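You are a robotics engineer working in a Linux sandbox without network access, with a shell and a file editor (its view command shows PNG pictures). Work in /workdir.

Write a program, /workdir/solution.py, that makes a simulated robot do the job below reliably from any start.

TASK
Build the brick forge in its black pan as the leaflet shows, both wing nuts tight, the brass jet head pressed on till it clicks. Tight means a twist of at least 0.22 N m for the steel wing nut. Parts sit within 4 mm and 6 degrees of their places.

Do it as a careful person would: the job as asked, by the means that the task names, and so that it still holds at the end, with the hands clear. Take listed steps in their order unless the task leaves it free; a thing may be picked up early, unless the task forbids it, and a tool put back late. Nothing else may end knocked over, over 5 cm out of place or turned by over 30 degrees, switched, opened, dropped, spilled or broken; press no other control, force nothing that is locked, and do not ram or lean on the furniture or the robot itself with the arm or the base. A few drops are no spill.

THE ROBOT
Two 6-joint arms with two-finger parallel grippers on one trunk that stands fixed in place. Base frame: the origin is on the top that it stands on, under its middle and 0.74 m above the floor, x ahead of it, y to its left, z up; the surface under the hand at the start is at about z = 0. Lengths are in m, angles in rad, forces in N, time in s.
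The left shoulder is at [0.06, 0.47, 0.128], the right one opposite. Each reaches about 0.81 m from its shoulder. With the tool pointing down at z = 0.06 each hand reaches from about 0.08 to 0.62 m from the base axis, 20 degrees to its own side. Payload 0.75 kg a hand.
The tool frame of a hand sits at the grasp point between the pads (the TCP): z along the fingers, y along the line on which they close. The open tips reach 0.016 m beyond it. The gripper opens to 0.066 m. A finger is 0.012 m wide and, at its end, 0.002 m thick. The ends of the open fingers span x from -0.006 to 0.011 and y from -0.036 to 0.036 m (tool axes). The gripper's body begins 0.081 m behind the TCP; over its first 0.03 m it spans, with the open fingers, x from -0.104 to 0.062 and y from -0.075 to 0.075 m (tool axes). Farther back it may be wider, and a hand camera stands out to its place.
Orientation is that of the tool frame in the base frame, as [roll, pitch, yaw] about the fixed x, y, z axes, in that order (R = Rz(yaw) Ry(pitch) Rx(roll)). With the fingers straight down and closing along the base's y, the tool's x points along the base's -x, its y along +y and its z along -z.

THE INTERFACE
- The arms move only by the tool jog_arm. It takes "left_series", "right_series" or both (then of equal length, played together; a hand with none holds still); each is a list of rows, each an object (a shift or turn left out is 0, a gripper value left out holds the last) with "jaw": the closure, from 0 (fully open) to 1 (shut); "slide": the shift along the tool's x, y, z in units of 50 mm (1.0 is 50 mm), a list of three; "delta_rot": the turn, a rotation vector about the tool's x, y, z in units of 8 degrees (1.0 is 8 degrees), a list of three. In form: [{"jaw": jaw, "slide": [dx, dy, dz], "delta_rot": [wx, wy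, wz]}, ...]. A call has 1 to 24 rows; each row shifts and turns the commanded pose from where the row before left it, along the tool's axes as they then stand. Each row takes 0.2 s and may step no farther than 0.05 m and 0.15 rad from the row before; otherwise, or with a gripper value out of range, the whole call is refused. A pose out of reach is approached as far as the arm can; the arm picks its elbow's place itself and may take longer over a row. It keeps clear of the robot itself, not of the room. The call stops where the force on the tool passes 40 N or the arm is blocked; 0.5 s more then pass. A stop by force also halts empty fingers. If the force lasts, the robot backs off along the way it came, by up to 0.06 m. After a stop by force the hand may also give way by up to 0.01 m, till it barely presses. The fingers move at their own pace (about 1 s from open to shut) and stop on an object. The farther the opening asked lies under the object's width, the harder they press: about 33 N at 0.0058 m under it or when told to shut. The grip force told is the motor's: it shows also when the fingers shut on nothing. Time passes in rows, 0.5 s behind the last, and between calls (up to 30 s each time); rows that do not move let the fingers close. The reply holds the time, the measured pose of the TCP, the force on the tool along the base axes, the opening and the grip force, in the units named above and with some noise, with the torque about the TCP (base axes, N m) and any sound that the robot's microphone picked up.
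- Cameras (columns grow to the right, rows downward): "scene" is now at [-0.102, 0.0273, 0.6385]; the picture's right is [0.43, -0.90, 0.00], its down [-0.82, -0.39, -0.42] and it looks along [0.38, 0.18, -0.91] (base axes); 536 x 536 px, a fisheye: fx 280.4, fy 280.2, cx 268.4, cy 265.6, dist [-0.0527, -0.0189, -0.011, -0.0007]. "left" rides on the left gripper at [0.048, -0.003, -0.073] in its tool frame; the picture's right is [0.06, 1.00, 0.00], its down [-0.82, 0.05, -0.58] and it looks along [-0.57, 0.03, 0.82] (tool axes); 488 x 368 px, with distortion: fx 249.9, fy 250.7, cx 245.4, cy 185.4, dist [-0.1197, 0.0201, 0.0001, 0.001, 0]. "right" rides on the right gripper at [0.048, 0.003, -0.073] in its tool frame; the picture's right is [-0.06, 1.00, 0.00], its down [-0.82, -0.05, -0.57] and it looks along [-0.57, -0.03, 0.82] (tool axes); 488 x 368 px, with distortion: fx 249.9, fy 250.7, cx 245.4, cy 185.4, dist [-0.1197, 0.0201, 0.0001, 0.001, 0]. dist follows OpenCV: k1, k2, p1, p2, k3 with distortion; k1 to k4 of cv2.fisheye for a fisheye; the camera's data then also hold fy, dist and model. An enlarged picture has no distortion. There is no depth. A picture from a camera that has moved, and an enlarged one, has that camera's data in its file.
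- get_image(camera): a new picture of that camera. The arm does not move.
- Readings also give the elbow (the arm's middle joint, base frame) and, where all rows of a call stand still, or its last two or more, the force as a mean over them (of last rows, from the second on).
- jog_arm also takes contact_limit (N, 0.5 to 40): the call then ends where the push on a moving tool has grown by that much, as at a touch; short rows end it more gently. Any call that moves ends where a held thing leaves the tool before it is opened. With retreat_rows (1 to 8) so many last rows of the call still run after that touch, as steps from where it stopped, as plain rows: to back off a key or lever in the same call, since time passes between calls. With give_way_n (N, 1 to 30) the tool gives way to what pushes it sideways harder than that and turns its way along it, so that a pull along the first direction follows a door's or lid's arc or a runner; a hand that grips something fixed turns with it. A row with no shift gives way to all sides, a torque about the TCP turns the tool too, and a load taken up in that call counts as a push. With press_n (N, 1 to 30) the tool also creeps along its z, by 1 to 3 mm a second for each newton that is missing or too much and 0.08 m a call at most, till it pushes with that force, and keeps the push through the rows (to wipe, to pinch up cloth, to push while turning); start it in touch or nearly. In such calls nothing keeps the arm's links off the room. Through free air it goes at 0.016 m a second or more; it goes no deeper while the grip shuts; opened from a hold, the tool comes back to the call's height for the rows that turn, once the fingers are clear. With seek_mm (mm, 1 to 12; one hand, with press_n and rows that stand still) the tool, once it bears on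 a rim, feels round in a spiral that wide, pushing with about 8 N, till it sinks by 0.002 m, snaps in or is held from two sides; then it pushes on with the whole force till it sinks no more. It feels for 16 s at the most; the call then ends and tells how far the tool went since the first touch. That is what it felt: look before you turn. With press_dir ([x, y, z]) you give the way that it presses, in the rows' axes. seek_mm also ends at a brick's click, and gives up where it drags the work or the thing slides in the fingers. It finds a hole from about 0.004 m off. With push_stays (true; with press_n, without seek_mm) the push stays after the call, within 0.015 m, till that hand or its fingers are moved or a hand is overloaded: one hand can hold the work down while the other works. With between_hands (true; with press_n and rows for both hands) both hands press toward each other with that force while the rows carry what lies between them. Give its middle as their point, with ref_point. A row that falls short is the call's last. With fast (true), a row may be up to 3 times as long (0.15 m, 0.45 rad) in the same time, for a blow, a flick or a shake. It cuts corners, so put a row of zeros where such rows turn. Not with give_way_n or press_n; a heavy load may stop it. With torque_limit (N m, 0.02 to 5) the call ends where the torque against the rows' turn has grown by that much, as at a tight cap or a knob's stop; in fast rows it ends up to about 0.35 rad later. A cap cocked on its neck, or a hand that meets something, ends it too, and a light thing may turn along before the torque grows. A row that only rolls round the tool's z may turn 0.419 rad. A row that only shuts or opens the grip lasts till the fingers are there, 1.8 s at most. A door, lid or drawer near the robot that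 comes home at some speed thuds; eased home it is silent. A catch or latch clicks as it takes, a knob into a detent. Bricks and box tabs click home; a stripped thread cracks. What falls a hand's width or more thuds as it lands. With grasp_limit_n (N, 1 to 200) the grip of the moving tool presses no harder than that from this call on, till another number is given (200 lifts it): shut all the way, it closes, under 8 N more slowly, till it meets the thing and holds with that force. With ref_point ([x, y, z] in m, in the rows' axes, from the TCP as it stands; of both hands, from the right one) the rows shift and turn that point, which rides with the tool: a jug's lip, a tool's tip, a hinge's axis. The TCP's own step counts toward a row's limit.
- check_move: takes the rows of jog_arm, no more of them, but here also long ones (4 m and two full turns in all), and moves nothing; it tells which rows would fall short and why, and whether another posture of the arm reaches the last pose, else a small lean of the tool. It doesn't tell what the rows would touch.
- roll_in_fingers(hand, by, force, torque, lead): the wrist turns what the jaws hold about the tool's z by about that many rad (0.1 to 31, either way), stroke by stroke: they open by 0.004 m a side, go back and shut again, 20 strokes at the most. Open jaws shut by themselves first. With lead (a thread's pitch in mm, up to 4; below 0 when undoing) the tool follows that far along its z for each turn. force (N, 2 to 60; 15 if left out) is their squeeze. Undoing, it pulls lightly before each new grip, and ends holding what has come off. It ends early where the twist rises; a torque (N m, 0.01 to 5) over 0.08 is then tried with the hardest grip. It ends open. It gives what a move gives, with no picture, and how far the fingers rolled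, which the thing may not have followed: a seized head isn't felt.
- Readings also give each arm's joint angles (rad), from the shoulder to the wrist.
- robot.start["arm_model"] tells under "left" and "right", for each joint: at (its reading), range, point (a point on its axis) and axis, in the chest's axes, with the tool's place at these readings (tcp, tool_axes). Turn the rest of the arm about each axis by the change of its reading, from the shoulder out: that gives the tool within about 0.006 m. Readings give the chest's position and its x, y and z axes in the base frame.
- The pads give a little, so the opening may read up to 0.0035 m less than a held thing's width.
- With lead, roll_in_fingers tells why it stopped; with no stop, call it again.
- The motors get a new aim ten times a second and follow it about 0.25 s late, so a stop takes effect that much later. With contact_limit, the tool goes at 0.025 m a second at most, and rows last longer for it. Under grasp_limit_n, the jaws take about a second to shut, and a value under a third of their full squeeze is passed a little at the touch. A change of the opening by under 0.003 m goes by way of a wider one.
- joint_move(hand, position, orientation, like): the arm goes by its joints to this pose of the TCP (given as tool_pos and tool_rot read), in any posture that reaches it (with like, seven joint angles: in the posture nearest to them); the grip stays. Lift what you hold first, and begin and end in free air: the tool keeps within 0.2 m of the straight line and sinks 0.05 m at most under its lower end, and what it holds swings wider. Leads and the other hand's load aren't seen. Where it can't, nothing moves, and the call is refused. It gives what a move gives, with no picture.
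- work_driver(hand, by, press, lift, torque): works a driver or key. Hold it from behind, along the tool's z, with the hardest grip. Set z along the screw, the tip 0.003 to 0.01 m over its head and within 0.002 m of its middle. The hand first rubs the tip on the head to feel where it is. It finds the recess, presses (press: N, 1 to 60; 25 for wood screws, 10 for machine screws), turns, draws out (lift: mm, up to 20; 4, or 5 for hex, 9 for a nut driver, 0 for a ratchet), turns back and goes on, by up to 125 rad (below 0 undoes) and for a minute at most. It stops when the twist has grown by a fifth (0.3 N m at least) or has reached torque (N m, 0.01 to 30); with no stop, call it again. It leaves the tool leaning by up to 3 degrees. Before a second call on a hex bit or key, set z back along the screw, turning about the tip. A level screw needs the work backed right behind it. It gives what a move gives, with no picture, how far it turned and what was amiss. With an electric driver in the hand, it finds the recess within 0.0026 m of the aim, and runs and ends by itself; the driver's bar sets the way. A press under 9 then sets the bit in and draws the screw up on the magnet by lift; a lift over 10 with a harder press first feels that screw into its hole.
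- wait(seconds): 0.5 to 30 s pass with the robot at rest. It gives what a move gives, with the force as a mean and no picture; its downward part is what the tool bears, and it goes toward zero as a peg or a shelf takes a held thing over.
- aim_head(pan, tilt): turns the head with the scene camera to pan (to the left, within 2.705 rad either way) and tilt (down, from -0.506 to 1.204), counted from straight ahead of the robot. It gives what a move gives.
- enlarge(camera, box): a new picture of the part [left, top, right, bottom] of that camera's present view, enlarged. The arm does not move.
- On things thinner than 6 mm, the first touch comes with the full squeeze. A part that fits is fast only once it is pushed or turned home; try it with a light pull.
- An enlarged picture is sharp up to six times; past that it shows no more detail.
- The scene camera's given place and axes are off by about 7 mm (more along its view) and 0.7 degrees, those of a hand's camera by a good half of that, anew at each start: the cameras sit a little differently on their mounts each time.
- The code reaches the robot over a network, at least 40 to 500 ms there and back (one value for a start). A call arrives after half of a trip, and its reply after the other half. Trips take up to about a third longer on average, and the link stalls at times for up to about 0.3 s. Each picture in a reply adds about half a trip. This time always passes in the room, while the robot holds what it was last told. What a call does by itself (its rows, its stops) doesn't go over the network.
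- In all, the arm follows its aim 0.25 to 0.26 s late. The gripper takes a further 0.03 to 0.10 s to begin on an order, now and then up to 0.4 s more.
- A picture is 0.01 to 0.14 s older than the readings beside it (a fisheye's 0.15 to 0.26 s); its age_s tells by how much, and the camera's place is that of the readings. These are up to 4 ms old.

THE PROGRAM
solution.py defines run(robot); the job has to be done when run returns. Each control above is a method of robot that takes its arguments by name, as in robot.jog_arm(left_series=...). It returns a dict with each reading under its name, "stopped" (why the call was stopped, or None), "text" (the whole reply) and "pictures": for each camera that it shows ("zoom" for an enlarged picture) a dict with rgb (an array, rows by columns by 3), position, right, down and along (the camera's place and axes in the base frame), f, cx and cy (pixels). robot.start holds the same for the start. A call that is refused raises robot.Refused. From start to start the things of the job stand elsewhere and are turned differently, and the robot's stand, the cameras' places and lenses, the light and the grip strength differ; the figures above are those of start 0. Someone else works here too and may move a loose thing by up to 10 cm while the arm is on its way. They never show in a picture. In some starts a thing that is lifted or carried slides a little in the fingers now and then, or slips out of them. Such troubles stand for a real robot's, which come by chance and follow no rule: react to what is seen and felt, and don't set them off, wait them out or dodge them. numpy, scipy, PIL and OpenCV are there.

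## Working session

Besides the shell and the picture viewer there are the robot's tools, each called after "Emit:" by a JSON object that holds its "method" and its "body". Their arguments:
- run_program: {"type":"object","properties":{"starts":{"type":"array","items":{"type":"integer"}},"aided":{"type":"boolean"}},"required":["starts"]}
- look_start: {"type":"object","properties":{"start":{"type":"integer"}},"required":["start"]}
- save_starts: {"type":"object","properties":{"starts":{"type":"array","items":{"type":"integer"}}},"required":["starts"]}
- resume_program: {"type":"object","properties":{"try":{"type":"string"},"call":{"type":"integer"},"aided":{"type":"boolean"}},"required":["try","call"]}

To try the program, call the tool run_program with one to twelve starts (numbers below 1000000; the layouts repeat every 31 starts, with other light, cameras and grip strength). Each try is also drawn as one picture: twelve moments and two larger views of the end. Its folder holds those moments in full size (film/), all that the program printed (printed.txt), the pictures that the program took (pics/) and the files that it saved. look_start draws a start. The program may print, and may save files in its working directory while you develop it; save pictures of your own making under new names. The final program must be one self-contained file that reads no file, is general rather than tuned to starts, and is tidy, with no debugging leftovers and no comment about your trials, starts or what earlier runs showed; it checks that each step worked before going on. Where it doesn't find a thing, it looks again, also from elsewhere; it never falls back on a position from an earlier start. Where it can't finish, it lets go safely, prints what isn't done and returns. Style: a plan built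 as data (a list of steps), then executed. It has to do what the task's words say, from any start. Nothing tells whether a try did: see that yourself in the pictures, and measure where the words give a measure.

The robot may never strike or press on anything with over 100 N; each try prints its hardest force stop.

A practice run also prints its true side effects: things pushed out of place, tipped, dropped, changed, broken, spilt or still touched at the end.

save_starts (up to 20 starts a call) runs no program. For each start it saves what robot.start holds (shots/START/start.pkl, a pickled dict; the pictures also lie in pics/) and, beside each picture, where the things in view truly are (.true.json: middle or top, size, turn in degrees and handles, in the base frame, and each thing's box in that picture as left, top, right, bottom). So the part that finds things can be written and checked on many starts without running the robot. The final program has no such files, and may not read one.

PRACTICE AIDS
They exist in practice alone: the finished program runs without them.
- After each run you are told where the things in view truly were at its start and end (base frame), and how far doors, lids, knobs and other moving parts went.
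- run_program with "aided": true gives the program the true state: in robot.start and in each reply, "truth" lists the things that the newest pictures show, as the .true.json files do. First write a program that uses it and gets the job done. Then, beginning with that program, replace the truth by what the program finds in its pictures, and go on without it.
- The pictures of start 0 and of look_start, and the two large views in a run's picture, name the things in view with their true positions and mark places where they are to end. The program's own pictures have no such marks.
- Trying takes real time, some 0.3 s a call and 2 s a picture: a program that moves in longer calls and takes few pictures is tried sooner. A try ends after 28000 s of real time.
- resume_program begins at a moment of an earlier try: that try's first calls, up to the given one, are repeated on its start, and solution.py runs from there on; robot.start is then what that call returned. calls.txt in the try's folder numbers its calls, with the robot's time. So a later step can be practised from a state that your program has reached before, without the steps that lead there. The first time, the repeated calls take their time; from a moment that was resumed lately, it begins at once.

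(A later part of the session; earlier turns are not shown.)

```bash
cd /workdir; cat dev/e1.py; cat dev/ed.py; cat dev/build.sh; cat dev/run_full.py
```

```text
from ed import *
sub(p1,"""    tile=brick(0.15, 0.052, 0.025, 'orange'),
    back=brick(0.126, 0.032, 0.085, 'white'),
    wall=brick(0.15, 0.032, 0.085, 'white'),
    door=brick(0.07, 0.032, 0.055, 'orange'),""","""    tile=brick(0.15, 0.0514, 0.0247, 'orange'),
    back=brick(0.126, 0.0314, 0.0847, 'white'),
    wall=brick(0.15, 0.0314, 0.0847, 'white'),
    door=brick(0.07, 0.0314, 0.0547, 'orange'),""")
sub(p1,"""def finger_points(opening):
    return np.vstack([points + s * opening / 2 * Y for s, points in FINGER_SKINS.items()])
""","""def finger_points(opening):
    return np.vstack([points + s * opening / 2 * Y for s, points in FINGER_SKINS.items()])


def lying(kind, R):
    \"\"\"Pose of a part that is turned by R and lies on the table with its middle over the origin.\"\"\"
    points = apply(R, SKINS[kind])
    return pose(p=-np.r_[(points.max(0) + points.min(0))[:2] / 2, points[:, 2].min()]) @ R


# The ways in which a part may rest; the first is upright.
ON_END, ON_SIDE = turn(Y, np.pi / 2), turn(X, np.pi / 2)
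FALLS = dict(door=[ON_END, ON_SIDE], back=[ON_SIDE], wall=[ON_SIDE], tube=[ON_END], jet=[ON_END],
             nut=[ON_END @ turn(Z, (90 + roll) * DEG) for roll in (-16, 16)])
RESTS = {kind: [np.eye(4)] + [lying(kind, R) for R in FALLS.get(kind, [])] for kind in SHAPES}


def attitude(kind, T):
    \"\"\"The number of the rest that a part at T is nearest to.\"\"\"
    return int(np.argmax([rest[2, :3] @ T[2, :3] for rest in RESTS[kind]]))
""")
sub(p0,"""def spread(shift_mm""","""def level(covariance, T):
    \"\"\"A covariance that is given in the table's axes, in the axes of a part at T.\"\"\"
    A = adjoint(pose(T[:3, :3].T))
    return A @ covariance @ A.T


def spread(shift_mm""")
sub(p3,"""    def rows_to(self, commands):""","""    def rows(self, commands):
        Ts = forward(self.side, commands)[-1]
        return [dict(slide=(step[:3] / 0.05).tolist(), delta_rot=(step[3:] / (8 * DEG)).tolist())
                for step in map(untwist, inv(Ts[:-1]) @ Ts[1:])]

    def rows_to(self, commands):""")
sub(p3,"""            Ts = forward(self.side, np.linspace(self.command, command, pieces + 1))[-1]
            rows += [dict(slide=(step[:3] / 0.05).tolist(), delta_rot=(step[3:] / (8 * DEG)).tolist())
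                     for step in map(untwist, inv(Ts[:-1]) @ Ts[1:])]
""","""            rows += self.rows(np.linspace(self.command, command, pieces + 1))
""")
sub(p3,"""    def sync(self):""","""    def barred(self, qs):
        \"\"\"Whether the robot's guard of its own body would keep the arm from going through the joint angles qs.\"\"\"
        rows = self.rows(np.vstack([self.command, qs + self.lag(qs, 0)]))
        return 'meet the robot' in self.robot.check_move(**{f'{self.side}_series': rows})['text']

    def sync(self):""")

# ---- finder
between(p6,"    def sightings(self","        return found\n","""    def sightings(self, kind, rest, terrain, yaws, count=4):
        \"\"\"The best distinct poses, with their support, of a thing that lies anywhere on the terrain in the attitude rest.\"\"\"
        points = apply(rest, SAMPLES[kind][0])
        feet = np.array([(0, 0, 0), *itertools.product((-0.6, 0.6), (-0.6, 0.6), (0,))]) * points.max(0)

        def laid(spots, yaw):
            Ts = pose(rot(yaw * Z), spots)
            return pose(p=-terrain.headroom(Ts, feet)[:, None] * Z) @ Ts @ rest

        colour = np.bincount(SAMPLES[kind][1]).argmax()
        width = int(self.view.f * SHAPES[kind][0].reach / self.depth.min(initial=0.6, where=self.table)) + 2
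        spots = np.mgrid[-0.09:0.74:0.004, -0.64:0.64:0.004, :1].reshape(3, -1).T
        middles = terrain.heights[tuple(terrain.cells(spots).T)] + min(points[:, 2].mean(), 0.02)
        pixels = self.view.project(spots + middles[:, None] * Z)
        spots, (columns, rows) = spots[self.view.inside(pixels, 0)], pixels[self.view.inside(pixels, 0)].astype(int).T
        spots = spots[cv2.blur(self.votes[colour].clip(0), (width, width))[rows, columns] > 0.06]
        rough = np.max([self.support(laid(spots, yaw), kind, 20) for yaw in yaws[::4]], 0)
        spots = spots[np.argsort(-rough)[:min(400, (rough > 0.05).sum())]]
        Ts = np.array([laid(spots, yaw) for yaw in yaws])
        support, Ts, found = np.array([self.support(row, kind) for row in Ts]).ravel(), Ts.reshape(-1, 4, 4), []
        while len(found) < count and len(Ts) and support.max() > 0.2:
            best = Ts[support.argmax()]
            found.append((support.max(), best))
            turned = np.abs((Ts @ inv(rest))[:, :3, 0] @ (best @ inv(rest))[:3, 1])
            support = np.where((np.linalg.norm(Ts[:, :3, 3] - best[:3, 3], axis=1) < 0.012) & (turned < 0.3), 0, support)
""")
sub(p7,"""YAWS = {kind: np.arange(*degrees) * DEG for kind, degrees in dict(
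    brick=(0, 180, 7.5), tube=(0, 1), jet=(0, 1), pan=(-30, 31, 5), leaflet=(-30, 31, 3)).items()}
""","""YAWS = {kind: np.arange(*degrees) * DEG for kind, degrees in dict(
    brick=(0, 180, 7.5), fallen=(0, 360, 10), tube=(0, 1), jet=(0, 1), pan=(-30, 31, 5), leaflet=(-30, 31, 3)).items()}
""")
between(p7,"    def spots(self):","# ---------------------------------------------------------------- moving","""    def candidates(self, kind, sources):
        \"\"\"Yields poses at which the colours suggest a thing of this kind, each with its doubt and its source.

        Once the job has begun, a part may also have fallen over or onto other things.
        \"\"\"
        upset = self.begun and kind in FALLS.keys() | {'tile', 'roof'}
        grounds = [[(self.world.at('pan'), HOLDER[:1])] if 'pan' in self.world.poses else []] + [self.world.part_solids()] * upset
        for number, rest in enumerate(RESTS[kind] if upset else RESTS[kind][:1]):
            yaws = YAWS['fallen'] if number else YAWS.get(kind, YAWS['brick'])
            for heaped, terrain in enumerate(Terrain(ground, 0) for ground in grounds):
                found = [(*sighting, clues) for clues in sources for sighting in clues.sightings(kind, rest, terrain, yaws)]
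                found = [row for row in found if not heaped or row[1][2, 3] > rest[2, 3] + 0.007]
                for _, T, clues in sorted(found, key=lambda row: -row[0])[:8]:
                    yield T, level(SIGHTED, T) + heaped * PROPPED, clues

    def find(self, names, views):
        \"\"\"Searches the views for things whose place is not known.\"\"\"
        world = self.world
        for view in views:
            view.T = world.at(view.camera)
        sources = [Clues(view, world.scene(view.camera)) for view in views] if names else []
        for name in names:
            kind, best = PARTS[name], (1.0 if name == 'leaflet' else 1.28, None, None, None)
            for T, doubt, clues in self.candidates(kind, sources):
                world.put(name, T, doubt)
                fit = world.measure(clues.view, name, need=np.inf)
                if fit and fit.share > 0.5:
                    T = T @ twist(fit.motion)
                    best = max(best, (fit.share + clues.support(T, kind), T, doubt, clues.view), key=lambda row: row[0])
                world.forget(name)
            _, T, doubt, view = best
            if view:
                world.put(name, T, doubt)
                world.measure(view, name)
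                for clues in sources:
                    clues.view.T = world.at(clues.view.camera)
                    clues.add(world.at(name), SHAPES[kind])


""")
sub(p7,"""        self.placed = []

    def loose""","""        self.placed, self.begun = [], False

    def loose""")
sub(p8,"""        job.calibrate(side)
    job.search()
""","""        job.calibrate(side)
    job.search()
    job.begun = True
""")

# ---- grips
between(p7,"# Width between the pads, height","def cheapest(","""# The pads take a part that lies in the pose rest across the y there, with the TCP at this height and at one of these
# shifts along x.  A fallen part is then turned about that y into its rest with the number righted.
Grip = namedtuple('Grip', 'width height shifts rest righted', defaults=((0,), np.eye(4), None))
# Mass, whether the part is round where it is gripped, the number of turns that leave it the same, and its grips.
Kind = namedtuple('Kind', 'mass round symmetry grips')
KINDS = dict(
    tile=Kind(0.39, False, 2, [Grip(0.052, 0.026)]),
    back=Kind(0.3, False, 2, [Grip(0.032, 0.075)]),
    wall=Kind(0.35, False, 2, [Grip(0.032, 0.075, (0, -0.008, -0.016))]),
    door=Kind(0.25, False, 2, [Grip(0.032, 0.06), Grip(0.032, 0.045, (0,), RESTS['door'][1], 0),
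                               Grip(0.055, 0.023, (0,), RESTS['door'][2], 1)]),
    roof=Kind(0.6, True, 2, [Grip(0.0284, 0.049)]),
    nut=Kind(0.03, False, 2, [Grip(2 * HUB_R, 0.0195), Grip(0.047, 0.022, (0,), turn(Z, np.pi / 2))]
             + [Grip(0.047, 0, (0,), shift(-0.011) @ rest, 0) for rest in RESTS['nut'][1:]]),
    tube=Kind(0.1, True, 12, [Grip(0.021, 0.097), Grip(0.021, 0.0145, (0,), shift(-0.03) @ RESTS['tube'][1], 0)]),
    jet=Kind(0.1, True, 12, [Grip(0.03, 0.024), Grip(0.03, 0.015, (0,), RESTS['jet'][1], 0)]))
LEANS = np.array([0, 10, 20, 27, 34, 41, 48, -15, -27, -34]) * DEG

# A part of this kind goes to the pose place in the frame of the part base.  It comes by way of lead @ place,
# and would first meet a rim at the height touch over its place.  The hand may lean by the angles leans.
Step = namedtuple('Step', 'title action kind base place lead touch leans', defaults=(None,) * 5 + (LEANS,))
# One way to do a step: the part, the hand, its opening and its pose in the part's frame, and the place with the part's turn.
Task = namedtuple('Task', 'cost name side opening tool base place lead touch', defaults=(None,) * 2)


""")
p0,p1,p2,p3,p4,p5,p6,p7,p8=sorted(__import__('glob').glob('/workdir/src/p[0-8]*.py'))
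def sub(f,a,b,n=1):
    s=open(f).read(); assert s.count(a)==n,(f,a[:80],s.count(a)); open(f,'w').write(s.replace(a,b))
def between(f,a,b,new):
    """replaces from the start of a up to (not including) b"""
    s=open(f).read(); assert s.count(a)==1,(f,a,s.count(a)); i=s.index(a); j=s.index(b,i+1) if b else len(s); open(f,'w').write(s[:i]+new+s[j:])
#!/bin/bash
cd /workdir/src; cat p[0-9]*.py > /workdir/dev/sol.py
import sys; sys.path.insert(0,'/workdir/dev')
from harness import *
run=full()
```

```bash
cd /workdir; cat src/p2*.py src/p3*.py
```

```text
# ---------------------------------------------------------------- fitting shapes to pictures

Edges = namedtuple('Edges', 'points pixels normals steps weights')
Fit = namedtuple('Fit', 'motion information pull share count')
SHADOW = 0.13       # this near a hand's camera, all faces of a thing look alike in the hand's shadow


class View:
    """An enlarged (pinhole) picture.  T is the camera's pose as now believed."""

    def __init__(self, camera, picture):
        self.camera, self.rgb = camera, np.asarray(picture['rgb'])
        self.f, self.centre = picture['f'], np.array([picture['cx'], picture['cy']])
        axes = np.array([picture['right'], picture['down'], picture['along']]).T
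        self.T = self.told = pose(Rotation.from_matrix(axes).as_matrix(), picture['position'])
        self.size = np.array(self.rgb.shape[1::-1])

    def project(self, points):
        Q = apply(inv(self.T), points)
        return Q[..., :2] / np.maximum(Q[..., 2:], 1e-3) * self.f + self.centre

    def inside(self, pixels, margin=6):
        return ((pixels > margin) & (pixels < self.size - 1 - margin)).all(-1)

    def rays(self, pixels):
        return unit(np.c_[(pixels - self.centre) / self.f, np.ones(len(pixels))] @ self.T[:3, :3].T)

    def cast(self, pixels, scene):
        """Depth, solid (its id) and expected colour features at these pixels."""
        rays, eye = self.rays(pixels), self.T[:3, 3]
        depth, owner = np.full(len(rays), np.inf), np.zeros(len(rays), np.int64)
        colour = np.tile(features(COLOURS['room']), (len(rays), 1))
        for T, solids in scene:
            origin, local = (eye - T[:3, 3]) @ T[:3, :3], rays @ T[:3, :3]
            for solid in solids:
                k, t, normals = solid.hit(origin, local)
                nearer = t < depth[k]
                k = k[nearer]
                depth[k], owner[k] = t[nearer], id(solid)
                light = np.where(depth[k] > SHADOW, np.maximum(normals[nearer] @ T[2, :3], 0), 0.9)
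                colour[k] = solid.colour + np.outer(light - 1, (0.45, 0, 0))
        return depth, owner, colour

    def edges(self, T, solids, scene, count=220):
        """Points on the visible edges of a shape at T, with the colour step expected across each."""
        eye, rows = apply(inv(T), self.T[:3, 3]), []
        for solid in (solid for solid in solids if solid.weight):
            a, b, n1, n2 = solid.edges
            front1, front2, bend = ((eye - a) * n1).sum(1) > 0, ((eye - a) * n2).sum(1) > 0, (n1 * n2).sum(1)
            outward = unit(np.cross(b - a, eye - a))
            outward *= np.sign(((n1 + n2) * outward).sum(1))[:, None]
            corner = (n1 + n2) / (1 + bend[:, None])
            inset = solid.rounding * (np.where((front1 ^ front2)[:, None], outward, unit(corner)) - corner)
            shown = (front1 ^ front2) | (front1 & front2 & (bend < 0.8) & solid.matt)
            rows.append((a[shown], b[shown], inset[shown], np.full(shown.sum(), solid.weight), np.full(shown.sum(), id(solid))))
        a, b, inset, weights, owners = map(np.concatenate, zip(*rows))
        lengths = np.linalg.norm(self.project(apply(T, a)) - self.project(apply(T, b)), axis=1).clip(1e-6, 900)
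        ends = np.cumsum(lengths)
        marks = np.arange(1.0, lengths.sum(), np.clip(lengths.sum() / count, 2.5, 9))
        k = np.searchsorted(ends, marks)
        points = b[k] + ((ends[k] - marks) / lengths[k])[:, None] * (a - b)[k]
        world = apply(T, points)
        pixels = self.project(world)
        keep = self.inside(pixels) & ((world - self.T[:3, 3]) @ self.T[:3, 2] > 0.02)
        k, points, world, pixels = k[keep], points[keep], world[keep], pixels[keep]
        normals = unit(self.project(apply(T, points + 1e-4 * unit(b - a)[k])) - pixels)[:, ::-1] * (1, -1)
        probes = np.vstack([pixels, pixels - 2 * normals, pixels + 2 * normals])
        depth, owner, colour = (np.split(found, 3) for found in self.cast(probes, [(T, solids)] + scene))
        steps = colour[2] - colour[1]
        keep = ((depth[0] > np.linalg.norm(world - self.T[:3, 3], axis=1) - 5e-4) & np.isfinite(steps[:, 0])
                & ((owner[1] == owners[k]) | (owner[2] == owners[k])) & ((owner[1] != owner[2]) | (depth[0] > SHADOW)))
        weights = weights[k] * np.where(world[:, 2] < 0.001, 0.3, 1)
        points = (points + inset[k])[keep]
        return Edges(points, self.project(apply(T, points)), normals[keep], steps[keep], weights[keep])

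    def jacobian(self, T, points, directions):
        """Pixels that points move along directions for a small motion of their body, in its own axes."""
        C = inv(self.T) @ T
        Q = apply(C, points)
        g = (np.c_[directions, -(directions * Q[:, :2]).sum(1) / Q[:, 2]] * (self.f / Q[:, 2:])) @ C[:3, :3]
        return np.c_[g, np.cross(points, g)]

    def match(self, edges, reach):
        """Offset along its normal and quality (0 to 1) of the picture's edge nearest to each model edge."""
        offsets = np.arange(-reach - 2, reach + 2.01, 0.5)
        line = edges.pixels[:, None] + offsets[:, None] * edges.normals[:, None]
        along = (edges.normals[:, ::-1] * (-1, 1))[:, None]
        image = self.rgb.astype(np.float32)
        profile = np.mean([cv2.remap(image, (line + k * along).astype(np.float32), None, cv2.INTER_LINEAR,
                                     borderMode=cv2.BORDER_REPLICATE) for k in (-1.5, 0, 1.5)], 0)
        F, offsets, rows = features(profile), offsets[4:-4], np.arange(len(line))
        jumps = F[:, 8:] - F[:, :-8]
        signed = np.linalg.norm(edges.steps, axis=1) > 0.1
        score = np.where(signed[:, None], np.einsum('nkc,nc->nk', jumps, unit(edges.steps)), np.linalg.norm(jumps, axis=2))
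        best = np.argmax(score * np.exp(-(offsets / reach) ** 2), 1)
        light = (profile / 255) ** 2
        slope = np.einsum('nkc,nc->nk', light[:, 6:-2] - light[:, 2:-6], unit(light[rows, best + 8] - light[rows, best]))
        near = np.abs(np.arange(len(offsets)) - best[:, None]) <= 4
        peak = np.argmax(np.where(near, slope, -np.inf), 1).clip(1, len(offsets) - 2)
        y0, y1, y2 = (slope[rows, peak + k] for k in (-1, 0, 1))
        sharp = (y1 >= y0) & (y1 >= y2)
        fine = np.where(sharp, 0.25 * (y0 - y2) / np.minimum(y0 - 2 * y1 + y2, -1e-9), 0)
        return offsets[peak] + fine, sharp * np.clip((score[rows, best] - 0.04) / 0.2, 0, 1) * np.where(signed, 1, 0.3)

    def search(self, T, edges, prior):
        """The motion within the prior that lays the edges best on the picture, by a shrinking random search."""
        use = np.linalg.norm(edges.steps, axis=1) > 0.25
        points, pixels, normals, steps, weights = (field[use] for field in edges)
        if len(points) < 12:
            return np.zeros(6)
        root = np.linalg.cholesky(prior + 1e-14 * np.eye(6))
        J = np.stack([self.jacobian(T, points, np.tile(d, (len(points), 1))) @ root for d in np.eye(2)])
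        blur = np.clip(np.sqrt(np.percentile((J ** 2).sum((0, 2)), 80)) / 4, 1.5, 8)
        expected = (steps / np.maximum((steps ** 2).sum(1, keepdims=True), 0.1)).astype(np.float32)
        random, mean, scale, F = np.random.default_rng(0), np.zeros(6), np.eye(6), features(self.rgb)
        for trials in (1200, 800, 400, 400, 300, 300, 200, 200):
            smooth = cv2.GaussianBlur(F, (0, 0), blur) * np.float32(0.31 * np.hypot(blur, 1))
            z = np.vstack([mean, mean + random.standard_normal((trials, 6)) @ scale.T])
            where = (pixels + np.einsum('dnk,tk->tnd', J, z)).astype(np.float32)
            seen = sum(normals[:, d] * np.einsum('tnc,nc->tn', cv2.remap(cv2.Sobel(smooth, -1, 1 - d, d), where, None,
                                                                         cv2.INTER_LINEAR), expected) for d in (0, 1))
            score = np.clip(seen, -0.2, 1) @ weights / weights.sum() - 0.004 * (z ** 2).sum(1)
            elite = z[np.argsort(-score)[:24]]
            mean = elite[:8].mean(0)
            scale = np.linalg.cholesky((elite - mean).T @ (elite - mean) / 20 + 0.1 * scale @ scale.T + 1e-6 * np.eye(6))
            blur = max(1.5, 0.75 * blur)
        return root @ mean

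    def fit(self, T, solids, scene, prior):
        """Fits a shape expected at T, give or take the prior.  None where too little of it shows."""
        edges = self.edges(T, solids, scene)
        if len(edges.points) < 14:
            return None
        J = self.jacobian(T, edges.points, edges.normals)
        doubt = np.sqrt(np.percentile(((J @ prior) * J).sum(1), 80))
        motion = self.search(T, edges, prior) if doubt > 2.5 else np.zeros(6)
        for reach, again in ((6, doubt > 2.5), (4, False), (3, True), (2.5, False)):
            here = T @ twist(motion)
            if again:
                edges = self.edges(here, solids, scene)
                if len(edges.points) < 14:
                    return None
            edges = edges._replace(pixels=self.project(apply(here, edges.points)))
            offsets, quality = self.match(edges, reach)
            J = self.jacobian(here, edges.points, edges.normals)
            residual, target = offsets, offsets + J @ motion
            for _ in range(3):
                w = edges.weights * quality / (1 + (3.5 * residual / reach) ** 2) / 1.2 ** 2
                information, pull = J.T @ (w[:, None] * J), J.T @ (w * target)
                motion = prior @ np.linalg.solve(np.eye(6) + information @ prior, pull)
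                residual = target - J @ motion
        telling = edges.weights * np.clip(np.linalg.norm(edges.steps, axis=1) / 0.6, 0.05, 1)
        share = telling @ (quality / (1 + (residual / 1.5) ** 4)) / telling.sum()
        return Fit(motion, information, pull, share, telling.sum())


# ---------------------------------------------------------------- arms

UPPER_ARM, FOREARM, HAND = np.array([0.06, 0, 0.3]), 0.3, 0.2
LIMITS = np.array([[-3.0, -1.7, 0.45, -2.9, 0.25, -2.98], [3.0, 1.15, 3.0, 2.9, 2.14, 2.98]])
JOINT_AXES = np.array([Z, Y, Y, Z, Y, Z])
LINKS = np.array([0 * Z, UPPER_ARM, 0 * Z, FOREARM * Z, 0 * Z, HAND * Z])
OPEN = 0.066
STRENGTH = 10.8     # N m of weight that a shoulder can still raise; more it can only hold or let down


def forward(side, q):
    """Frames of the six joints and of the tool for joint angles q (one set or a stack)."""
    frames, T = [], pose(p=SHOULDERS[side])
    for axis, link, angle in zip(JOINT_AXES, LINKS, np.moveaxis(q, -1, 0)):
        frames.append(T @ turn(axis, angle))
        T = frames[-1] @ pose(p=link)
    return frames + [T]


def backward(side, T):
    """Joint angles for tool poses; out of reach, the elbow comes out straight and so beyond LIMITS."""
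    wrist = T[..., :3, 3] - HAND * T[..., :3, 2] - SHOULDERS[side]
    waist = np.arctan2(wrist[..., 1], wrist[..., 0])
    d, upper = np.linalg.norm(wrist, axis=-1), np.linalg.norm(UPPER_ARM)
    slope = np.arccos(wrist[..., 2] / d)
    shoulder = slope - np.arccos(np.clip((upper ** 2 + d ** 2 - FOREARM ** 2) / (2 * upper * d), -1, 1))
    forearm = slope + np.arccos(np.clip((FOREARM ** 2 + d ** 2 - upper ** 2) / (2 * FOREARM * d), -1, 1))
    shoulder = shoulder - np.arctan2(UPPER_ARM[0], UPPER_ARM[2])
    R = (inv(turn(Z, waist) @ turn(Y, forearm)) @ T)[..., :3, :3]
    return np.stack([waist, shoulder, forearm - shoulder, np.arctan2(R[..., 1, 2], R[..., 0, 2]),
                     np.arccos(np.clip(R[..., 2, 2], -1, 1)), np.arctan2(R[..., 2, 1], -R[..., 2, 0])], -1)


def screws(frames, about):
    """Shift of the point about, and turn, for a unit turn of each joint (one column each)."""
    axes = np.array([frame[:3, :3] @ axis for frame, axis in zip(frames, JOINT_AXES)])
    return np.vstack([np.cross(axes, about - np.array(frames)[:6, :3, 3]).T, axes.T])


def gravity(side, q, load):
    """Torque of the weight about each joint (N m)."""
    f = forward(side, q)
    p = [frame[..., :3, 3] for frame in f]
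    masses = ((1, 0.8, 0.35 * p[1] + 0.65 * p[2]), (2, 0.75, (p[2] + p[4]) / 2), (4, 0.75, 0.55 * p[4] + 0.45 * p[6]), (5, load, p[6]))
    return np.stack([sum((np.cross(at - p[j], -9.81 * mass * Z) * (f[j][..., :3, :3] @ JOINT_AXES[j])).sum(-1)
                         for link, mass, at in masses if link >= j) for j in range(6)], -1)


def strain(side, q, load):
    """Cost of holding a load at the joint angles q: it rises steeply near the shoulder's strength."""
    spare = STRENGTH - gravity(side, q, load)[..., 1]
    return 0.4 * np.maximum(0.8 - spare, 0) + 5 * np.maximum(0.2 - spare, 0)


class Arm:
    """Moves one arm by its joints, making up for their sag and for the dead band of their friction."""

    SAG = np.array([0, -0.16, -0.15, -0.65, -0.45, 0]) * DEG        # per N m
    BAND = np.array([0.14, 0.12, 0.12, 0.08, 0.2, 0.13]) * DEG
    BAND_PER_LOAD = np.array([0, 0.09, 0.065, 0, 0, 0]) * DEG       # per N m
    GRAIN = np.array([4, 4, 6, 12, 10, 18]) * 1e-4                  # smaller errors are lost in the readings
    TRUST = np.array([8, 8, 8, 0.7, 0.7, 0.7])                      # in the tool's readings against the joints'
    SENSE = dict(left=np.array([-1, 1, 1, -1, 1, -1]), right=np.ones(6))

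    def __init__(self, robot, side):
        self.robot, self.side, self.load, self.clicked = robot, side, 0.0, False
        self.read(robot.start)
        self.command, self.way, self.bias, self.synced = self.q.copy(), np.zeros(6), np.zeros(6), False

    def read(self, reply):
        def get(name):
            return np.array(reply[f'{self.side}_{name}'])

        q = get('joint angles')[[0, 1, 3, 4, 5, 6]] * self.SENSE[self.side]
        frames, told = forward(self.side, q), Rotation.from_euler('xyz', get('tool_rot')).as_matrix()
        miss = np.r_[get('tool_pos') - frames[-1][:3, 3], rotvec(told @ frames[-1][:3, :3].T)]
        J = screws(frames, get('tool_pos')) * self.TRUST[:, None]
        self.q = q + np.linalg.solve(J.T @ J + np.eye(6), J.T @ (self.TRUST * miss))
        self.opening, self.force, self.torque = float(get('opening')), get('contact_force'), get('torque')
        self.reply, self.clicked = reply, self.clicked or any(word in str(reply.get('heard')) for word in ('snap', 'click'))

    def rest(self, seconds=0.5):
        self.read(self.robot.wait(seconds=seconds))

    def lag(self, q, way):
        """How far the command has to lie beyond q for joints that move the given way."""
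        torque = gravity(self.side, q, self.load)
        return self.SAG * torque + way * (self.BAND + self.BAND_PER_LOAD * np.abs(torque))

    def rows_to(self, commands):
        """The rows, 0.2 s each, that take the command through these joint angles."""
        rows = []
        for command in commands:
            ends = forward(self.side, np.array([self.command, command]))[-1]
            step = untwist(inv(ends[0]) @ ends[1])
            pieces = int(max(np.linalg.norm(step[:3]) / 0.044, np.linalg.norm(step[3:]) / 0.135)) + 1
            Ts = forward(self.side, np.linspace(self.command, command, pieces + 1))[-1]
            rows += [dict(slide=(step[:3] / 0.05).tolist(), delta_rot=(step[3:] / (8 * DEG)).tolist())
                     for step in map(untwist, inv(Ts[:-1]) @ Ts[1:])]
            self.command = command
        return rows

    def rows_to_hold(self):
        """Rows that take the command back to the middle of the dead band, so that shaking does not move the joints on."""
        surplus, self.way = self.lag(self.q, self.way) - self.lag(self.q, 0), np.zeros(6)
        return self.rows_to([self.command - surplus]) if surplus.any() else []

    def jog(self, rows, **options):
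        """Plays rows; returns why they stopped early, or None.  After a stop, the robot's command can only be guessed."""
        for first in range(0, len(rows), 24):
            try:
                self.read(self.robot.jog_arm(**{f'{self.side}_series': rows[first:first + 24]}, **options))
                stopped = self.reply['stopped'] or ('short of reach' if 'out of reach' in self.reply['text'] else None)
            except self.robot.Refused as refusal:
                stopped = f'refused ({refusal})'
            if stopped:
                self.command, self.way, self.bias, self.synced = self.q + self.lag(self.q, 0), np.zeros(6), np.zeros(6), False
                return stopped
        return None

    def sync(self):
        """Makes the guessed command the robot's own.  The hand has to be in free air."""
        if not self.synced:
            self.command, self.bias, self.synced = self.q + self.lag(self.q, self.way), np.zeros(6), True
            T = forward(self.side, self.command)[-1]
            self.read(self.robot.joint_move(hand=self.side, position=T[:3, 3].tolist(),
                                            orientation=Rotation.from_matrix(T[:3, :3]).as_euler('xyz').tolist(),
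                                            like=list(self.reply[f'{self.side}_joint angles'])))

    def roll(self, angle, step=0.4, **options):
        """Turns the last joint alone; above zero it tightens."""
        rows, count = self.rows_to_hold(), int(abs(angle) / step) + 1
        self.command = self.command + np.r_[np.zeros(5), angle]
        return self.jog(rows + [dict(delta_rot=[0, 0, float(angle / count / (8 * DEG))])] * count, **options)

    def follow(self, qs, free=True, **options):
        """Leads the joints through qs.  In free air, what they then fall short by corrects the next move."""
        start, aim, aims, ways = self.q, self.q, [], []
        for q in qs:
            moves = np.abs(q - aim) > self.GRAIN
            self.way, aim = np.where(moves, np.sign(q - aim), self.way), np.where(moves, q, aim)
            aims.append(aim)
            ways.append(self.way)
        lags = self.lag(np.array(aims), np.array(ways))
        biases = self.bias * np.exp(-np.abs(aims - start)[:, :5].max(1, keepdims=True) / 0.5)
        stopped = self.jog(self.rows_to(aims + lags + biases), **options)
        if free and not stopped:
            self.bias = (biases[-1] + (0.8 if np.abs(aim - start).max() > 0.15 else 0.55) * (aim - self.q)).clip(-2 * DEG, 2 * DEG)
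            self.bias[1] = max(self.bias[1], -0.5 * DEG if self.overloaded() else -1.2 * DEG)
        return stopped

    def overloaded(self):
        return gravity(self.side, self.q, self.load)[1] > STRENGTH

    def unload(self):
        """Stops bearing or pressing on what the hand holds, so that the hand stays where it is when it opens."""
        self.load, self.way = 0.0, np.zeros(6)
        self.jog(self.rows_to([self.q + self.lag(self.q, 0) + self.bias]))

    def grip(self, opening, **options):
        self.jog(self.rows_to_hold() + [dict(jaw=float(np.clip(1 - opening / OPEN, 0, 1)))], **options)
```

```bash
cd /workdir; cat src/p4*.py src/p5*.py src/p6*.py
```

```text
# ---------------------------------------------------------------- what is believed about the world

PARTS = {'pan': 'pan', 'leaflet': 'leaflet', 'roof': 'roof', 'first wall': 'wall', 'second wall': 'wall', 'back wall': 'back',
         'tile': 'tile', 'door': 'door', 'jet head': 'jet', 'tube': 'tube', 'first nut': 'nut', 'second nut': 'nut'}
DRIFT = spread(1.0, 0.15)       # of a hand, beyond what its joint offsets and flex explain
FIT_FLOOR = spread(0.2, 0.12)   # error that all edges of one fit have in common


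def view_pose(picture):
    return View(None, picture).told


class World:
    """Kalman filter with six numbers for each part, camera and kind of arm error."""

    def __init__(self, robot):
        self.robot = robot
        self.arms = {side: Arm(robot, side) for side in SHOULDERS}
        self.mounts = {side: inv(forward(side, arm.q)[-1]) @ view_pose(robot.start['pictures'][side])
                       for side, arm in self.arms.items()}
        priors = {'scene': spread(np.array([7, 7, 12]), 0.7), **{name: spread(1, 1) for name in PARTS}}
        for side in self.arms:
            priors.update({(side, 'offset'): np.eye(6) * (1.3 * DEG) ** 2, (side, 'flex'): np.eye(6) * (0.12 * DEG) ** 2,
                           (side, 'base'): spread(0.6, 0.01), (side, 'drift'): DRIFT, side: spread(3.5, 0.4)})
        self.slot = {key: slice(6 * i, 6 * i + 6) for i, key in enumerate(priors)}
        self.x, self.P = np.zeros(6 * len(priors)), np.zeros((6 * len(priors),) * 2)
        for key, prior in priors.items():
            self.P[self.slot[key], self.slot[key]] = prior
        self.poses, self.holder = {}, {}    # a held part's pose is kept in its tool's frame
        self.settled = {side: forward(side, arm.q)[-1] for side, arm in self.arms.items()}
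        self.head = None

    def value(self, *key):
        return self.x[self.slot[key if len(key) > 1 else key[0]]]

    def own(self, key, block):
        J = np.zeros((6, len(self.x)))
        J[:, self.slot[key]] = block
        return J

    def age(self, side):
        """Lets the hand's drift fade and its doubt grow with the way that the hand has gone."""
        now, k = forward(side, self.arms[side].q)[-1], self.slot[side, 'drift']
        step = untwist(inv(self.settled[side]) @ now)
        keep = np.exp(-np.linalg.norm(step[:3]) / 0.4 - np.linalg.norm(step[3:]) / 4)
        self.x[k] *= keep
        self.P[k] *= keep
        self.P[:, k] *= keep
        self.P[k, k] += (1 - keep ** 2) * DRIFT
        self.settled[side] = now

    def links(self, side):
        arm = self.arms[side]
        torque = gravity(side, arm.q, arm.load)
        return forward(side, arm.q + self.value(side, 'offset') + self.value(side, 'flex') * torque), torque

    def tool_frame(self, side):
        """The tool's true pose, and how the filter's numbers move it."""
        self.age(side)
        (*joints, T), torque = self.links(side)
        drift = self.value(side, 'drift') + self.value(side, 'base')
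        T = pose(rot(drift[3:]) @ T[:3, :3], T[:3, 3] + drift[:3])
        S = screws(joints, 0 * Z)
        return T, (self.own((side, 'offset'), S) + self.own((side, 'flex'), S * torque)
                   + sum(self.own((side, kind), adjoint(pose(p=T[:3, 3]))) for kind in ('drift', 'base')))

    def frame(self, key):
        """Pose and Jacobian of a part or a camera."""
        if key == 'scene':
            side, local = None, self.head @ twist(self.value(key))
        elif key in self.arms:
            side, local = key, self.mounts[key] @ twist(self.value(key))
        else:
            side, local = self.holder.get(key), self.poses[key]
        parent, J = self.tool_frame(side) if side else (np.eye(4), 0)
        return parent @ local, J + self.own(key, adjoint(parent @ local))

    def at(self, name):
        return self.frame(name)[0]

    def tool(self, side):
        return self.tool_frame(side)[0]

    def joints(self, side, T):
        """The joint readings at which the tool truly stands at T."""
        drift = self.value(side, 'drift') + self.value(side, 'base')
        q = backward(side, pose(rot(-drift[3:]) @ T[..., :3, :3], T[..., :3, 3] - drift[:3]))
        return q - self.value(side, 'offset') - self.value(side, 'flex') * gravity(side, q, self.arms[side].load)

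    def update(self, H, information, pull):
        PH = self.P @ H.T
        gain = PH @ np.linalg.inv(np.eye(len(H)) + information @ H @ PH)
        self.x += gain @ pull
        self.P -= gain @ information @ PH.T
        self.P = (self.P + self.P.T) / 2
        for name in self.poses:
            self.poses[name] = self.poses[name] @ twist(self.value(name))
            self.x[self.slot[name]] = 0

    def belief(self):
        return self.x.copy(), self.P.copy(), dict(self.poses)

    def believe(self, belief):
        self.x, self.P, self.poses = (field.copy() for field in belief)

    def loosen(self, key, covariance):
        self.P[self.slot[key], self.slot[key]] += covariance

    def put(self, name, T, covariance):
        """Starts afresh on where a part is."""
        k = self.slot[name]
        self.poses[name], self.P[k], self.P[:, k] = T, 0, 0
        self.holder.pop(name, None)
        self.loosen(name, covariance)

    def forget(self, name):
        self.poses.pop(name, None)
        self.holder.pop(name, None)

    def hand_over(self, name, side):
        """The part rides with this hand from now on, or with none."""
        T = self.at(name)
        tool, J = self.tool_frame(side or self.holder.pop(name))
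        F = np.eye(len(self.x))
        F[self.slot[name]] += (-1 if side else 1) * adjoint(inv(T)) @ J
        self.P = F @ self.P @ F.T
        self.poses[name] = inv(tool) @ T if side else T
        if side:
            self.holder[name] = side

    def seat(self, name, base, place, covariance):
        """Starts afresh on where a part is, from its place on the part base."""
        B, J = self.frame(base)
        F = np.eye(len(self.x))
        F[self.slot[name]] = adjoint(inv(B @ place)) @ J
        self.put(name, B @ place, covariance)
        self.P = F @ self.P @ F.T
        self.loosen(name, covariance)

    def hand_solids(self, side, camera=None):
        T, half = self.tool(side), self.arms[side].opening / 2
        return [(T @ shift(y=s * half), FINGERS[s]) for s in FINGERS] + [(T, PALM + (LENS if camera != side else []))]

    def arm_solids(self, side, camera=None):
        links = self.links(side)[0]
        return self.hand_solids(side, camera) + [(links[1] @ turn(Y, 0.2), LINK), (links[2], LINK)]

    def part_solids(self, but=()):
        """All that stands on the table, but for the parts named."""
        fixtures = [(np.eye(4), TRUNK)] + ([(self.at('pan'), HOLDER)] if 'pan' in self.poses else [])
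        return fixtures + [(self.at(name), SHAPES[PARTS[name]]) for name in self.poses if name not in but]

    def scene(self, camera, but=()):
        return ([(self.poses.get('pan', shift(x=0.38)), TABLE)] + self.part_solids(but)
                + [group for side in self.arms for group in self.arm_solids(side, camera)])

    def picture(self, camera, frame):
        view = View(camera, self.robot.enlarge(camera=camera, box=[int(round(v)) for v in frame])['pictures']['zoom'])
        if camera == 'scene':
            self.head = view.told
        view.T = self.at(camera)
        return view

    def measure(self, view, name, need=0.5):
        """Fits a part in a view and learns from it.  Returns the Fit, or None where the part is hidden."""
        (view.T, JC), (T, J) = self.frame(view.camera), self.frame(name)
        H = adjoint(inv(T)) @ (J - JC)
        fit = view.fit(T, SHAPES[PARTS[name]], self.scene(view.camera, [name]), H @ self.P @ H.T + FIT_FLOOR)
        if fit and fit.share >= need:
            self.learn(H, fit)
        return fit

    def learn(self, H, fit):
        damping = np.linalg.inv(np.eye(6) + fit.information @ FIT_FLOOR)
        self.update(H, damping @ fit.information, damping @ fit.pull)


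# ---------------------------------------------------------------- clearance and routes

DOWN = turn(Y, np.pi)


def tool_pose(p, yaw=0.0, lean=0.0):
    """Fingers down and closing across the heading yaw; a lean above zero points them along that heading."""
    return pose(p=p) @ turn(Z, yaw) @ turn(Y, -lean) @ DOWN


def within_reach(side, Ts):
    q = backward(side, Ts)
    return ((q > LIMITS[0]) & (q < LIMITS[1])).all(-1)


def eased(side, Ts):
    """The tool poses, where need be leaned away from the shoulder by the least angle that brings them within reach."""
    outward = unit((Ts[..., :3, 3] - SHOULDERS[side]) * (1, 1, 0))
    result, due = Ts, ~within_reach(side, Ts)
    for lean in np.arange(1, 9) * 1.5 * DEG if due.any() else ():
        leaned = pose(rot(lean * np.cross(outward, Z)) @ Ts[..., :3, :3], Ts[..., :3, 3])
        helps = due & within_reach(side, leaned)
        result, due = np.where(helps[..., None, None], leaned, result), due & ~helps
    return result


def line(A, B, step=0.02, swing=0.1):
    """Poses from A (left out) straight to B."""
    shift_by, turn_by = B[:3, 3] - A[:3, 3], rotvec(B[:3, :3] @ A[:3, :3].T)
    count = int(max(np.linalg.norm(shift_by) / step, np.linalg.norm(turn_by) / swing)) + 1
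    u = np.arange(1, count + 1)[:, None] / count
    return pose(rot(u * turn_by) @ A[:3, :3], A[:3, 3] + u * shift_by)


def clearance(Ts, points, obstacles, horizon=0.03):
    """For each pose, the least gap between the points carried with it and the obstacles."""
    gaps, middle = np.full((len(Ts), len(points)), horizon), points.mean(0)
    reach = np.linalg.norm(points - middle, axis=1).max() + horizon
    for T, solids in obstacles:
        local = inv(T) @ Ts
        low = np.min([solid.middle - solid.half for solid in solids], 0)[:, None] - horizon
        high = np.max([solid.middle + solid.half for solid in solids], 0)[:, None] + horizon
        centres = (local[:, :3, :3] @ middle + local[:, :3, 3]).T
        near = np.flatnonzero(np.linalg.norm(centres - centres.clip(low, high), axis=0) < reach)
        cloud = local[near, :3, :3] @ points.T + local[near, :3, 3:]
        i, j = np.nonzero(((cloud > low) & (cloud < high)).all(1))
        cloud = np.ascontiguousarray(cloud[i, :, j].T)
        for solid in solids if len(i) else ():
            k = np.flatnonzero((np.abs(cloud - solid.middle[:, None]) < solid.half[:, None] + horizon).all(0))
            gaps[near[i[k]], j[k]] = np.minimum(gaps[near[i[k]], j[k]], solid.gap(cloud[:, k]))
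    return gaps.min(1)


class Terrain:
    """Height of what stands on the table, widened by a margin."""

    CELL, CORNER, CELLS = 0.003, np.array([-0.3, -0.81]), (400, 540)

    def __init__(self, obstacles, margin):
        heights = np.zeros(self.CELLS, np.float32)
        for T, solids in obstacles:
            for solid in solids:
                cells = self.cells(apply(T, solid.edges[:2].reshape(-1, 3)))
                i, j = np.mgrid[tuple(slice(a, b + 1) for a, b in zip(cells.min(0), cells.max(0)))].reshape(2, -1)
                planes = solid.planes @ inv(T)
                upward = np.where(np.abs(planes[:, 2]) < 1e-6, 1e-6, planes[:, 2])
                levels = (0.002 - (np.c_[i, j] * self.CELL + self.CORNER) @ planes[:, :2].T - planes[:, 3]) / upward
                top, bottom = levels[:, upward > 0].min(1), levels[:, upward < 0].max(1)
                heights[i, j] = np.maximum(heights[i, j], np.where(top > bottom, top - 0.002, 0))
        width = 2 * round(margin / self.CELL) + 1
        self.heights = cv2.dilate(heights, cv2.getStructuringElement(cv2.MORPH_ELLIPSE, (width, width)))

    def cells(self, points):
        return np.rint((points[..., :2] - self.CORNER) / self.CELL).astype(int).clip(0, np.array(self.CELLS) - 1)

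    def headroom(self, Ts, points):
        """For each pose, how far the points carried with it could sink before they touch."""
        cloud = apply(Ts, points)
        cells = self.cells(cloud)
        return (cloud[..., 2] - self.heights[cells[..., 0], cells[..., 1]]).min(-1)


def to_polar(side, T):
    """The wrist's bearing, distance and height from the shoulder; the tool's yaw from that bearing, its lean and roll."""
    x, y, z = T[:3, 3] - HAND * T[:3, 2] - SHOULDERS[side]
    yaw, pitch, roll = Rotation.from_matrix((T @ DOWN)[:3, :3]).as_euler('ZYX')
    return np.array([np.arctan2(y, x), np.hypot(x, y), z, wrap(yaw - np.arctan2(y, x)), pitch, roll])


def from_polar(side, v):
    bearing, distance, z, yaw, pitch, roll = v.T
    wrist = SHOULDERS[side] + np.c_[distance * np.cos(bearing), distance * np.sin(bearing), z]
    return pose(Rotation.from_euler('ZYX', np.c_[yaw + bearing, pitch, roll]).as_matrix(), wrist) @ DOWN @ shift(z=HAND)


def routes(side, A, B, points, terrain, margin, cruise=0.0, detours=60):
    """Yields ever better routes that lead the points from A to B over the terrain: three legs of tool poses each.

    The legs go up, across and down.  The way across is the direct one or a detour, and height costs extra.
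    It keeps the points at least at the height cruise where the arm can reach that high.
    """
    a, b = to_polar(side, A), to_polar(side, B)
    scale, random, best = np.array([0.45, 1, 0, 0.12, 0.25, 0.25]), np.random.default_rng(0), np.inf
    for attempt in range(detours + 1):
        share = np.sort(random.uniform(0.1, 0.9, (attempt and 1 + attempt % 2, 1)), 0)
        vias = a + share * (b - a)
        vias[:, :2] += random.normal(0, (0.15, 0.07), (len(vias), 2))
        vias[:, 3] += random.normal(0, 0.3, len(vias)) * (b[3] - a[3])
        corners = [a, *vias, b]
        v = np.vstack([a] + [np.linspace(p, q, int(np.linalg.norm((q - p) * scale) / 0.012) + 2)[1:]
                             for p, q in zip(corners, corners[1:])])
        if len(v) > best or v[:, 1].min() < 0.12:
            continue
        v[:, 2] = 0
        Ts = from_polar(side, v)
        ground = -apply(Ts, points)[..., 2].min(1)
        ceiling = np.sqrt(np.maximum(0.597 ** 2 - v[:, 1] ** 2, 0))
        need = np.maximum(margin - terrain.headroom(Ts, points), np.minimum(ground + cruise, ceiling))
        need[[0, -1]] = np.maximum(need[[0, -1]], (a[2], b[2]))
        steps = np.arange(len(v))
        v[:, 2] = (need - 0.012 * np.maximum(np.abs(steps[:, None] - steps) - 1, 0)).max(1)
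        hull = np.minimum(np.maximum.accumulate(v[:, 2]), np.maximum.accumulate(v[::-1, 2])[::-1])
        v[:, 2] = np.maximum(need, np.minimum(hull, ceiling))
        Ts = from_polar(side, v)
        cost = len(v) + (0 if cruise else np.sum(v[:, 2] - ground) / 0.05)
        if cost < best and within_reach(side, Ts).all() and np.abs(np.diff(backward(side, Ts), axis=0)).max() < 1:
            best = cost
            yield [line(A, Ts[0]), Ts[1:], line(Ts[-1], B)]


# ---------------------------------------------------------------- finding parts by their colours

def colour_masks(F):
    """Which pixels could show which colour, from their features less those of the table."""
    bright, warm, yellow = F[..., 0], F[..., 1], F[..., 1] - 1.9 * F[..., 2]
    dark, pale = (bright < -0.4) & (warm < 0.2), (bright > -0.35) & (warm < -0.25)
    masks = dict(wood=(np.abs(warm) < 0.17) & (bright > -0.35), orange=(warm > 0.22) & (yellow < 0.3), brass=yellow > 0.25,
                 steel=warm < -0.22, white=pale, paper=pale)
    return np.array([masks.get(colour, dark) for colour in COLOURS])


def samples(solids, count=160):
    """Points just inside the surface of a shape, and the numbers of their colours."""
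    step = np.sqrt(max(np.prod(np.sort(solid.half)[1:]) for solid in solids)) / 5
    rows = [(solid.middle + (point - solid.middle) * np.maximum(1 - 0.0015 / solid.half, 0), list(COLOURS).index(solid.paint))
            for solid in solids for point in solid.skin(step)]
    return tuple(map(np.array, zip(*(rows[i] for i in np.random.default_rng(0).permutation(len(rows))[:count]))))


SAMPLES = {kind: samples(solids) for kind, solids in SHAPES.items()}


class Clues:
    """What the colours of a view tell beyond the things of the scene that are known already."""

    def __init__(self, view, scene):
        self.view, self.grid = view, np.stack(np.mgrid[1:view.size[1]:3, 1:view.size[0]:3][::-1], -1)
        self.depth, owner, expected = self.cast(scene)
        F, self.table = features(cv2.GaussianBlur(view.rgb, (0, 0), 0.7)), owner == id(TABLE[0])
        wood = F[self.table & (F[..., 1] > 0.6)]
        self.seen = colour_masks(F - (np.median(wood, 0) if len(wood) > 200 else features(COLOURS['wood'])))
        self.seen[:, [0, -1]] = self.seen[:, :, [0, -1]] = False        # the rim stands for all beyond the picture
        self.bare = self.seen[0] & self.table
        self.votes = np.where(self.seen, 1, np.where(self.bare, -1.5, -0.3)).astype(np.float32)
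        self.discount(expected, owner == 0)

    def cast(self, scene):
        return (cv2.resize(found.reshape(self.grid.shape[:2] + (-1,)).astype(float), self.view.size, interpolation=cv2.INTER_NEAREST)
                for found in self.view.cast(self.grid.reshape(-1, 2), scene))

    def discount(self, expected, anything=False):
        """Takes the votes from pixels whose colour is as expected."""
        known = colour_masks(expected - features(COLOURS['wood'])) | np.isnan(expected[..., 0]) | anything
        self.votes[self.seen & np.array([cv2.dilate(mask.astype(np.uint8), np.ones((7, 7))) for mask in known], bool)] = 0

    def add(self, T, solids):
        """Takes one more thing as known."""
        depth, _, expected = self.cast([(T, solids)])
        self.discount(np.where((depth < self.depth)[..., None], expected, features(COLOURS['wood'])))
        self.depth = np.minimum(depth, self.depth)

    def lookup(self, Ts, points):
        """Rows and columns at which points carried with each pose would show, and whether nothing hides them."""
        cloud = apply(Ts, points)
        columns, rows = np.moveaxis(np.rint(self.view.project(cloud)).clip(0, self.view.size - 1).astype(int), -1, 0)
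        return rows, columns, self.depth[rows, columns] > np.linalg.norm(cloud - self.view.T[:3, 3], axis=-1) - 0.008

    def support(self, Ts, kind, count=None):
        """For each pose, the mean vote for a thing of this kind there: 1 if all of it shows, 0 if it is hidden."""
        points, colours = (field[:count] for field in SAMPLES[kind])
        rows, columns, shown = self.lookup(Ts, points)
        votes = self.votes[colours, rows, columns] * shown
        return votes.sum(-1) / np.where(votes == 0, 0.3, 1).sum(-1)

    def vacant(self, T, kind):
        """Whether the bare table shows where this thing should hide it."""
        rows, columns, shown = self.lookup(T, SAMPLES[kind][0])
        return (self.bare[rows, columns] & shown).mean() > (0.55 if kind == 'nut' else 0.25)

    def sightings(self, kind, spots, yaws, count=4):
        """The best distinct poses, with their support, of a thing that stands on one of the spots."""
        colour, middle = np.bincount(SAMPLES[kind][1]).argmax(), min(SHAPES[kind][0].middle[2], 0.02)
        width = int(self.view.f * SHAPES[kind][0].reach / self.depth.min(initial=0.6, where=self.table)) + 2
        pixels = self.view.project(spots + middle * Z)
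        spots, (columns, rows) = spots[self.view.inside(pixels, 0)], pixels[self.view.inside(pixels, 0)].astype(int).T
        spots = spots[cv2.blur(self.votes[colour].clip(0), (width, width))[rows, columns] > 0.06]
        rough = np.max([self.support(pose(rot(yaw * Z), spots), kind, 20) for yaw in yaws[::4]], 0)
        spots = spots[np.argsort(-rough)[:min(400, (rough > 0.05).sum())]]
        Ts = np.array([pose(rot(yaw * Z), spots) for yaw in yaws])
        support, Ts, found = np.array([self.support(row, kind) for row in Ts]).ravel(), Ts.reshape(-1, 4, 4), []
        while len(found) < count and len(Ts) and support.max() > 0.2:
            best = Ts[support.argmax()]
            found.append((support.max(), best))
            turned = np.abs(Ts[:, :3, 0] @ best[:3, 1])
            support = np.where((np.linalg.norm(Ts[:, :3, 3] - best[:3, 3], axis=1) < 0.012) & (turned < 0.3), 0, support)
        return found
```

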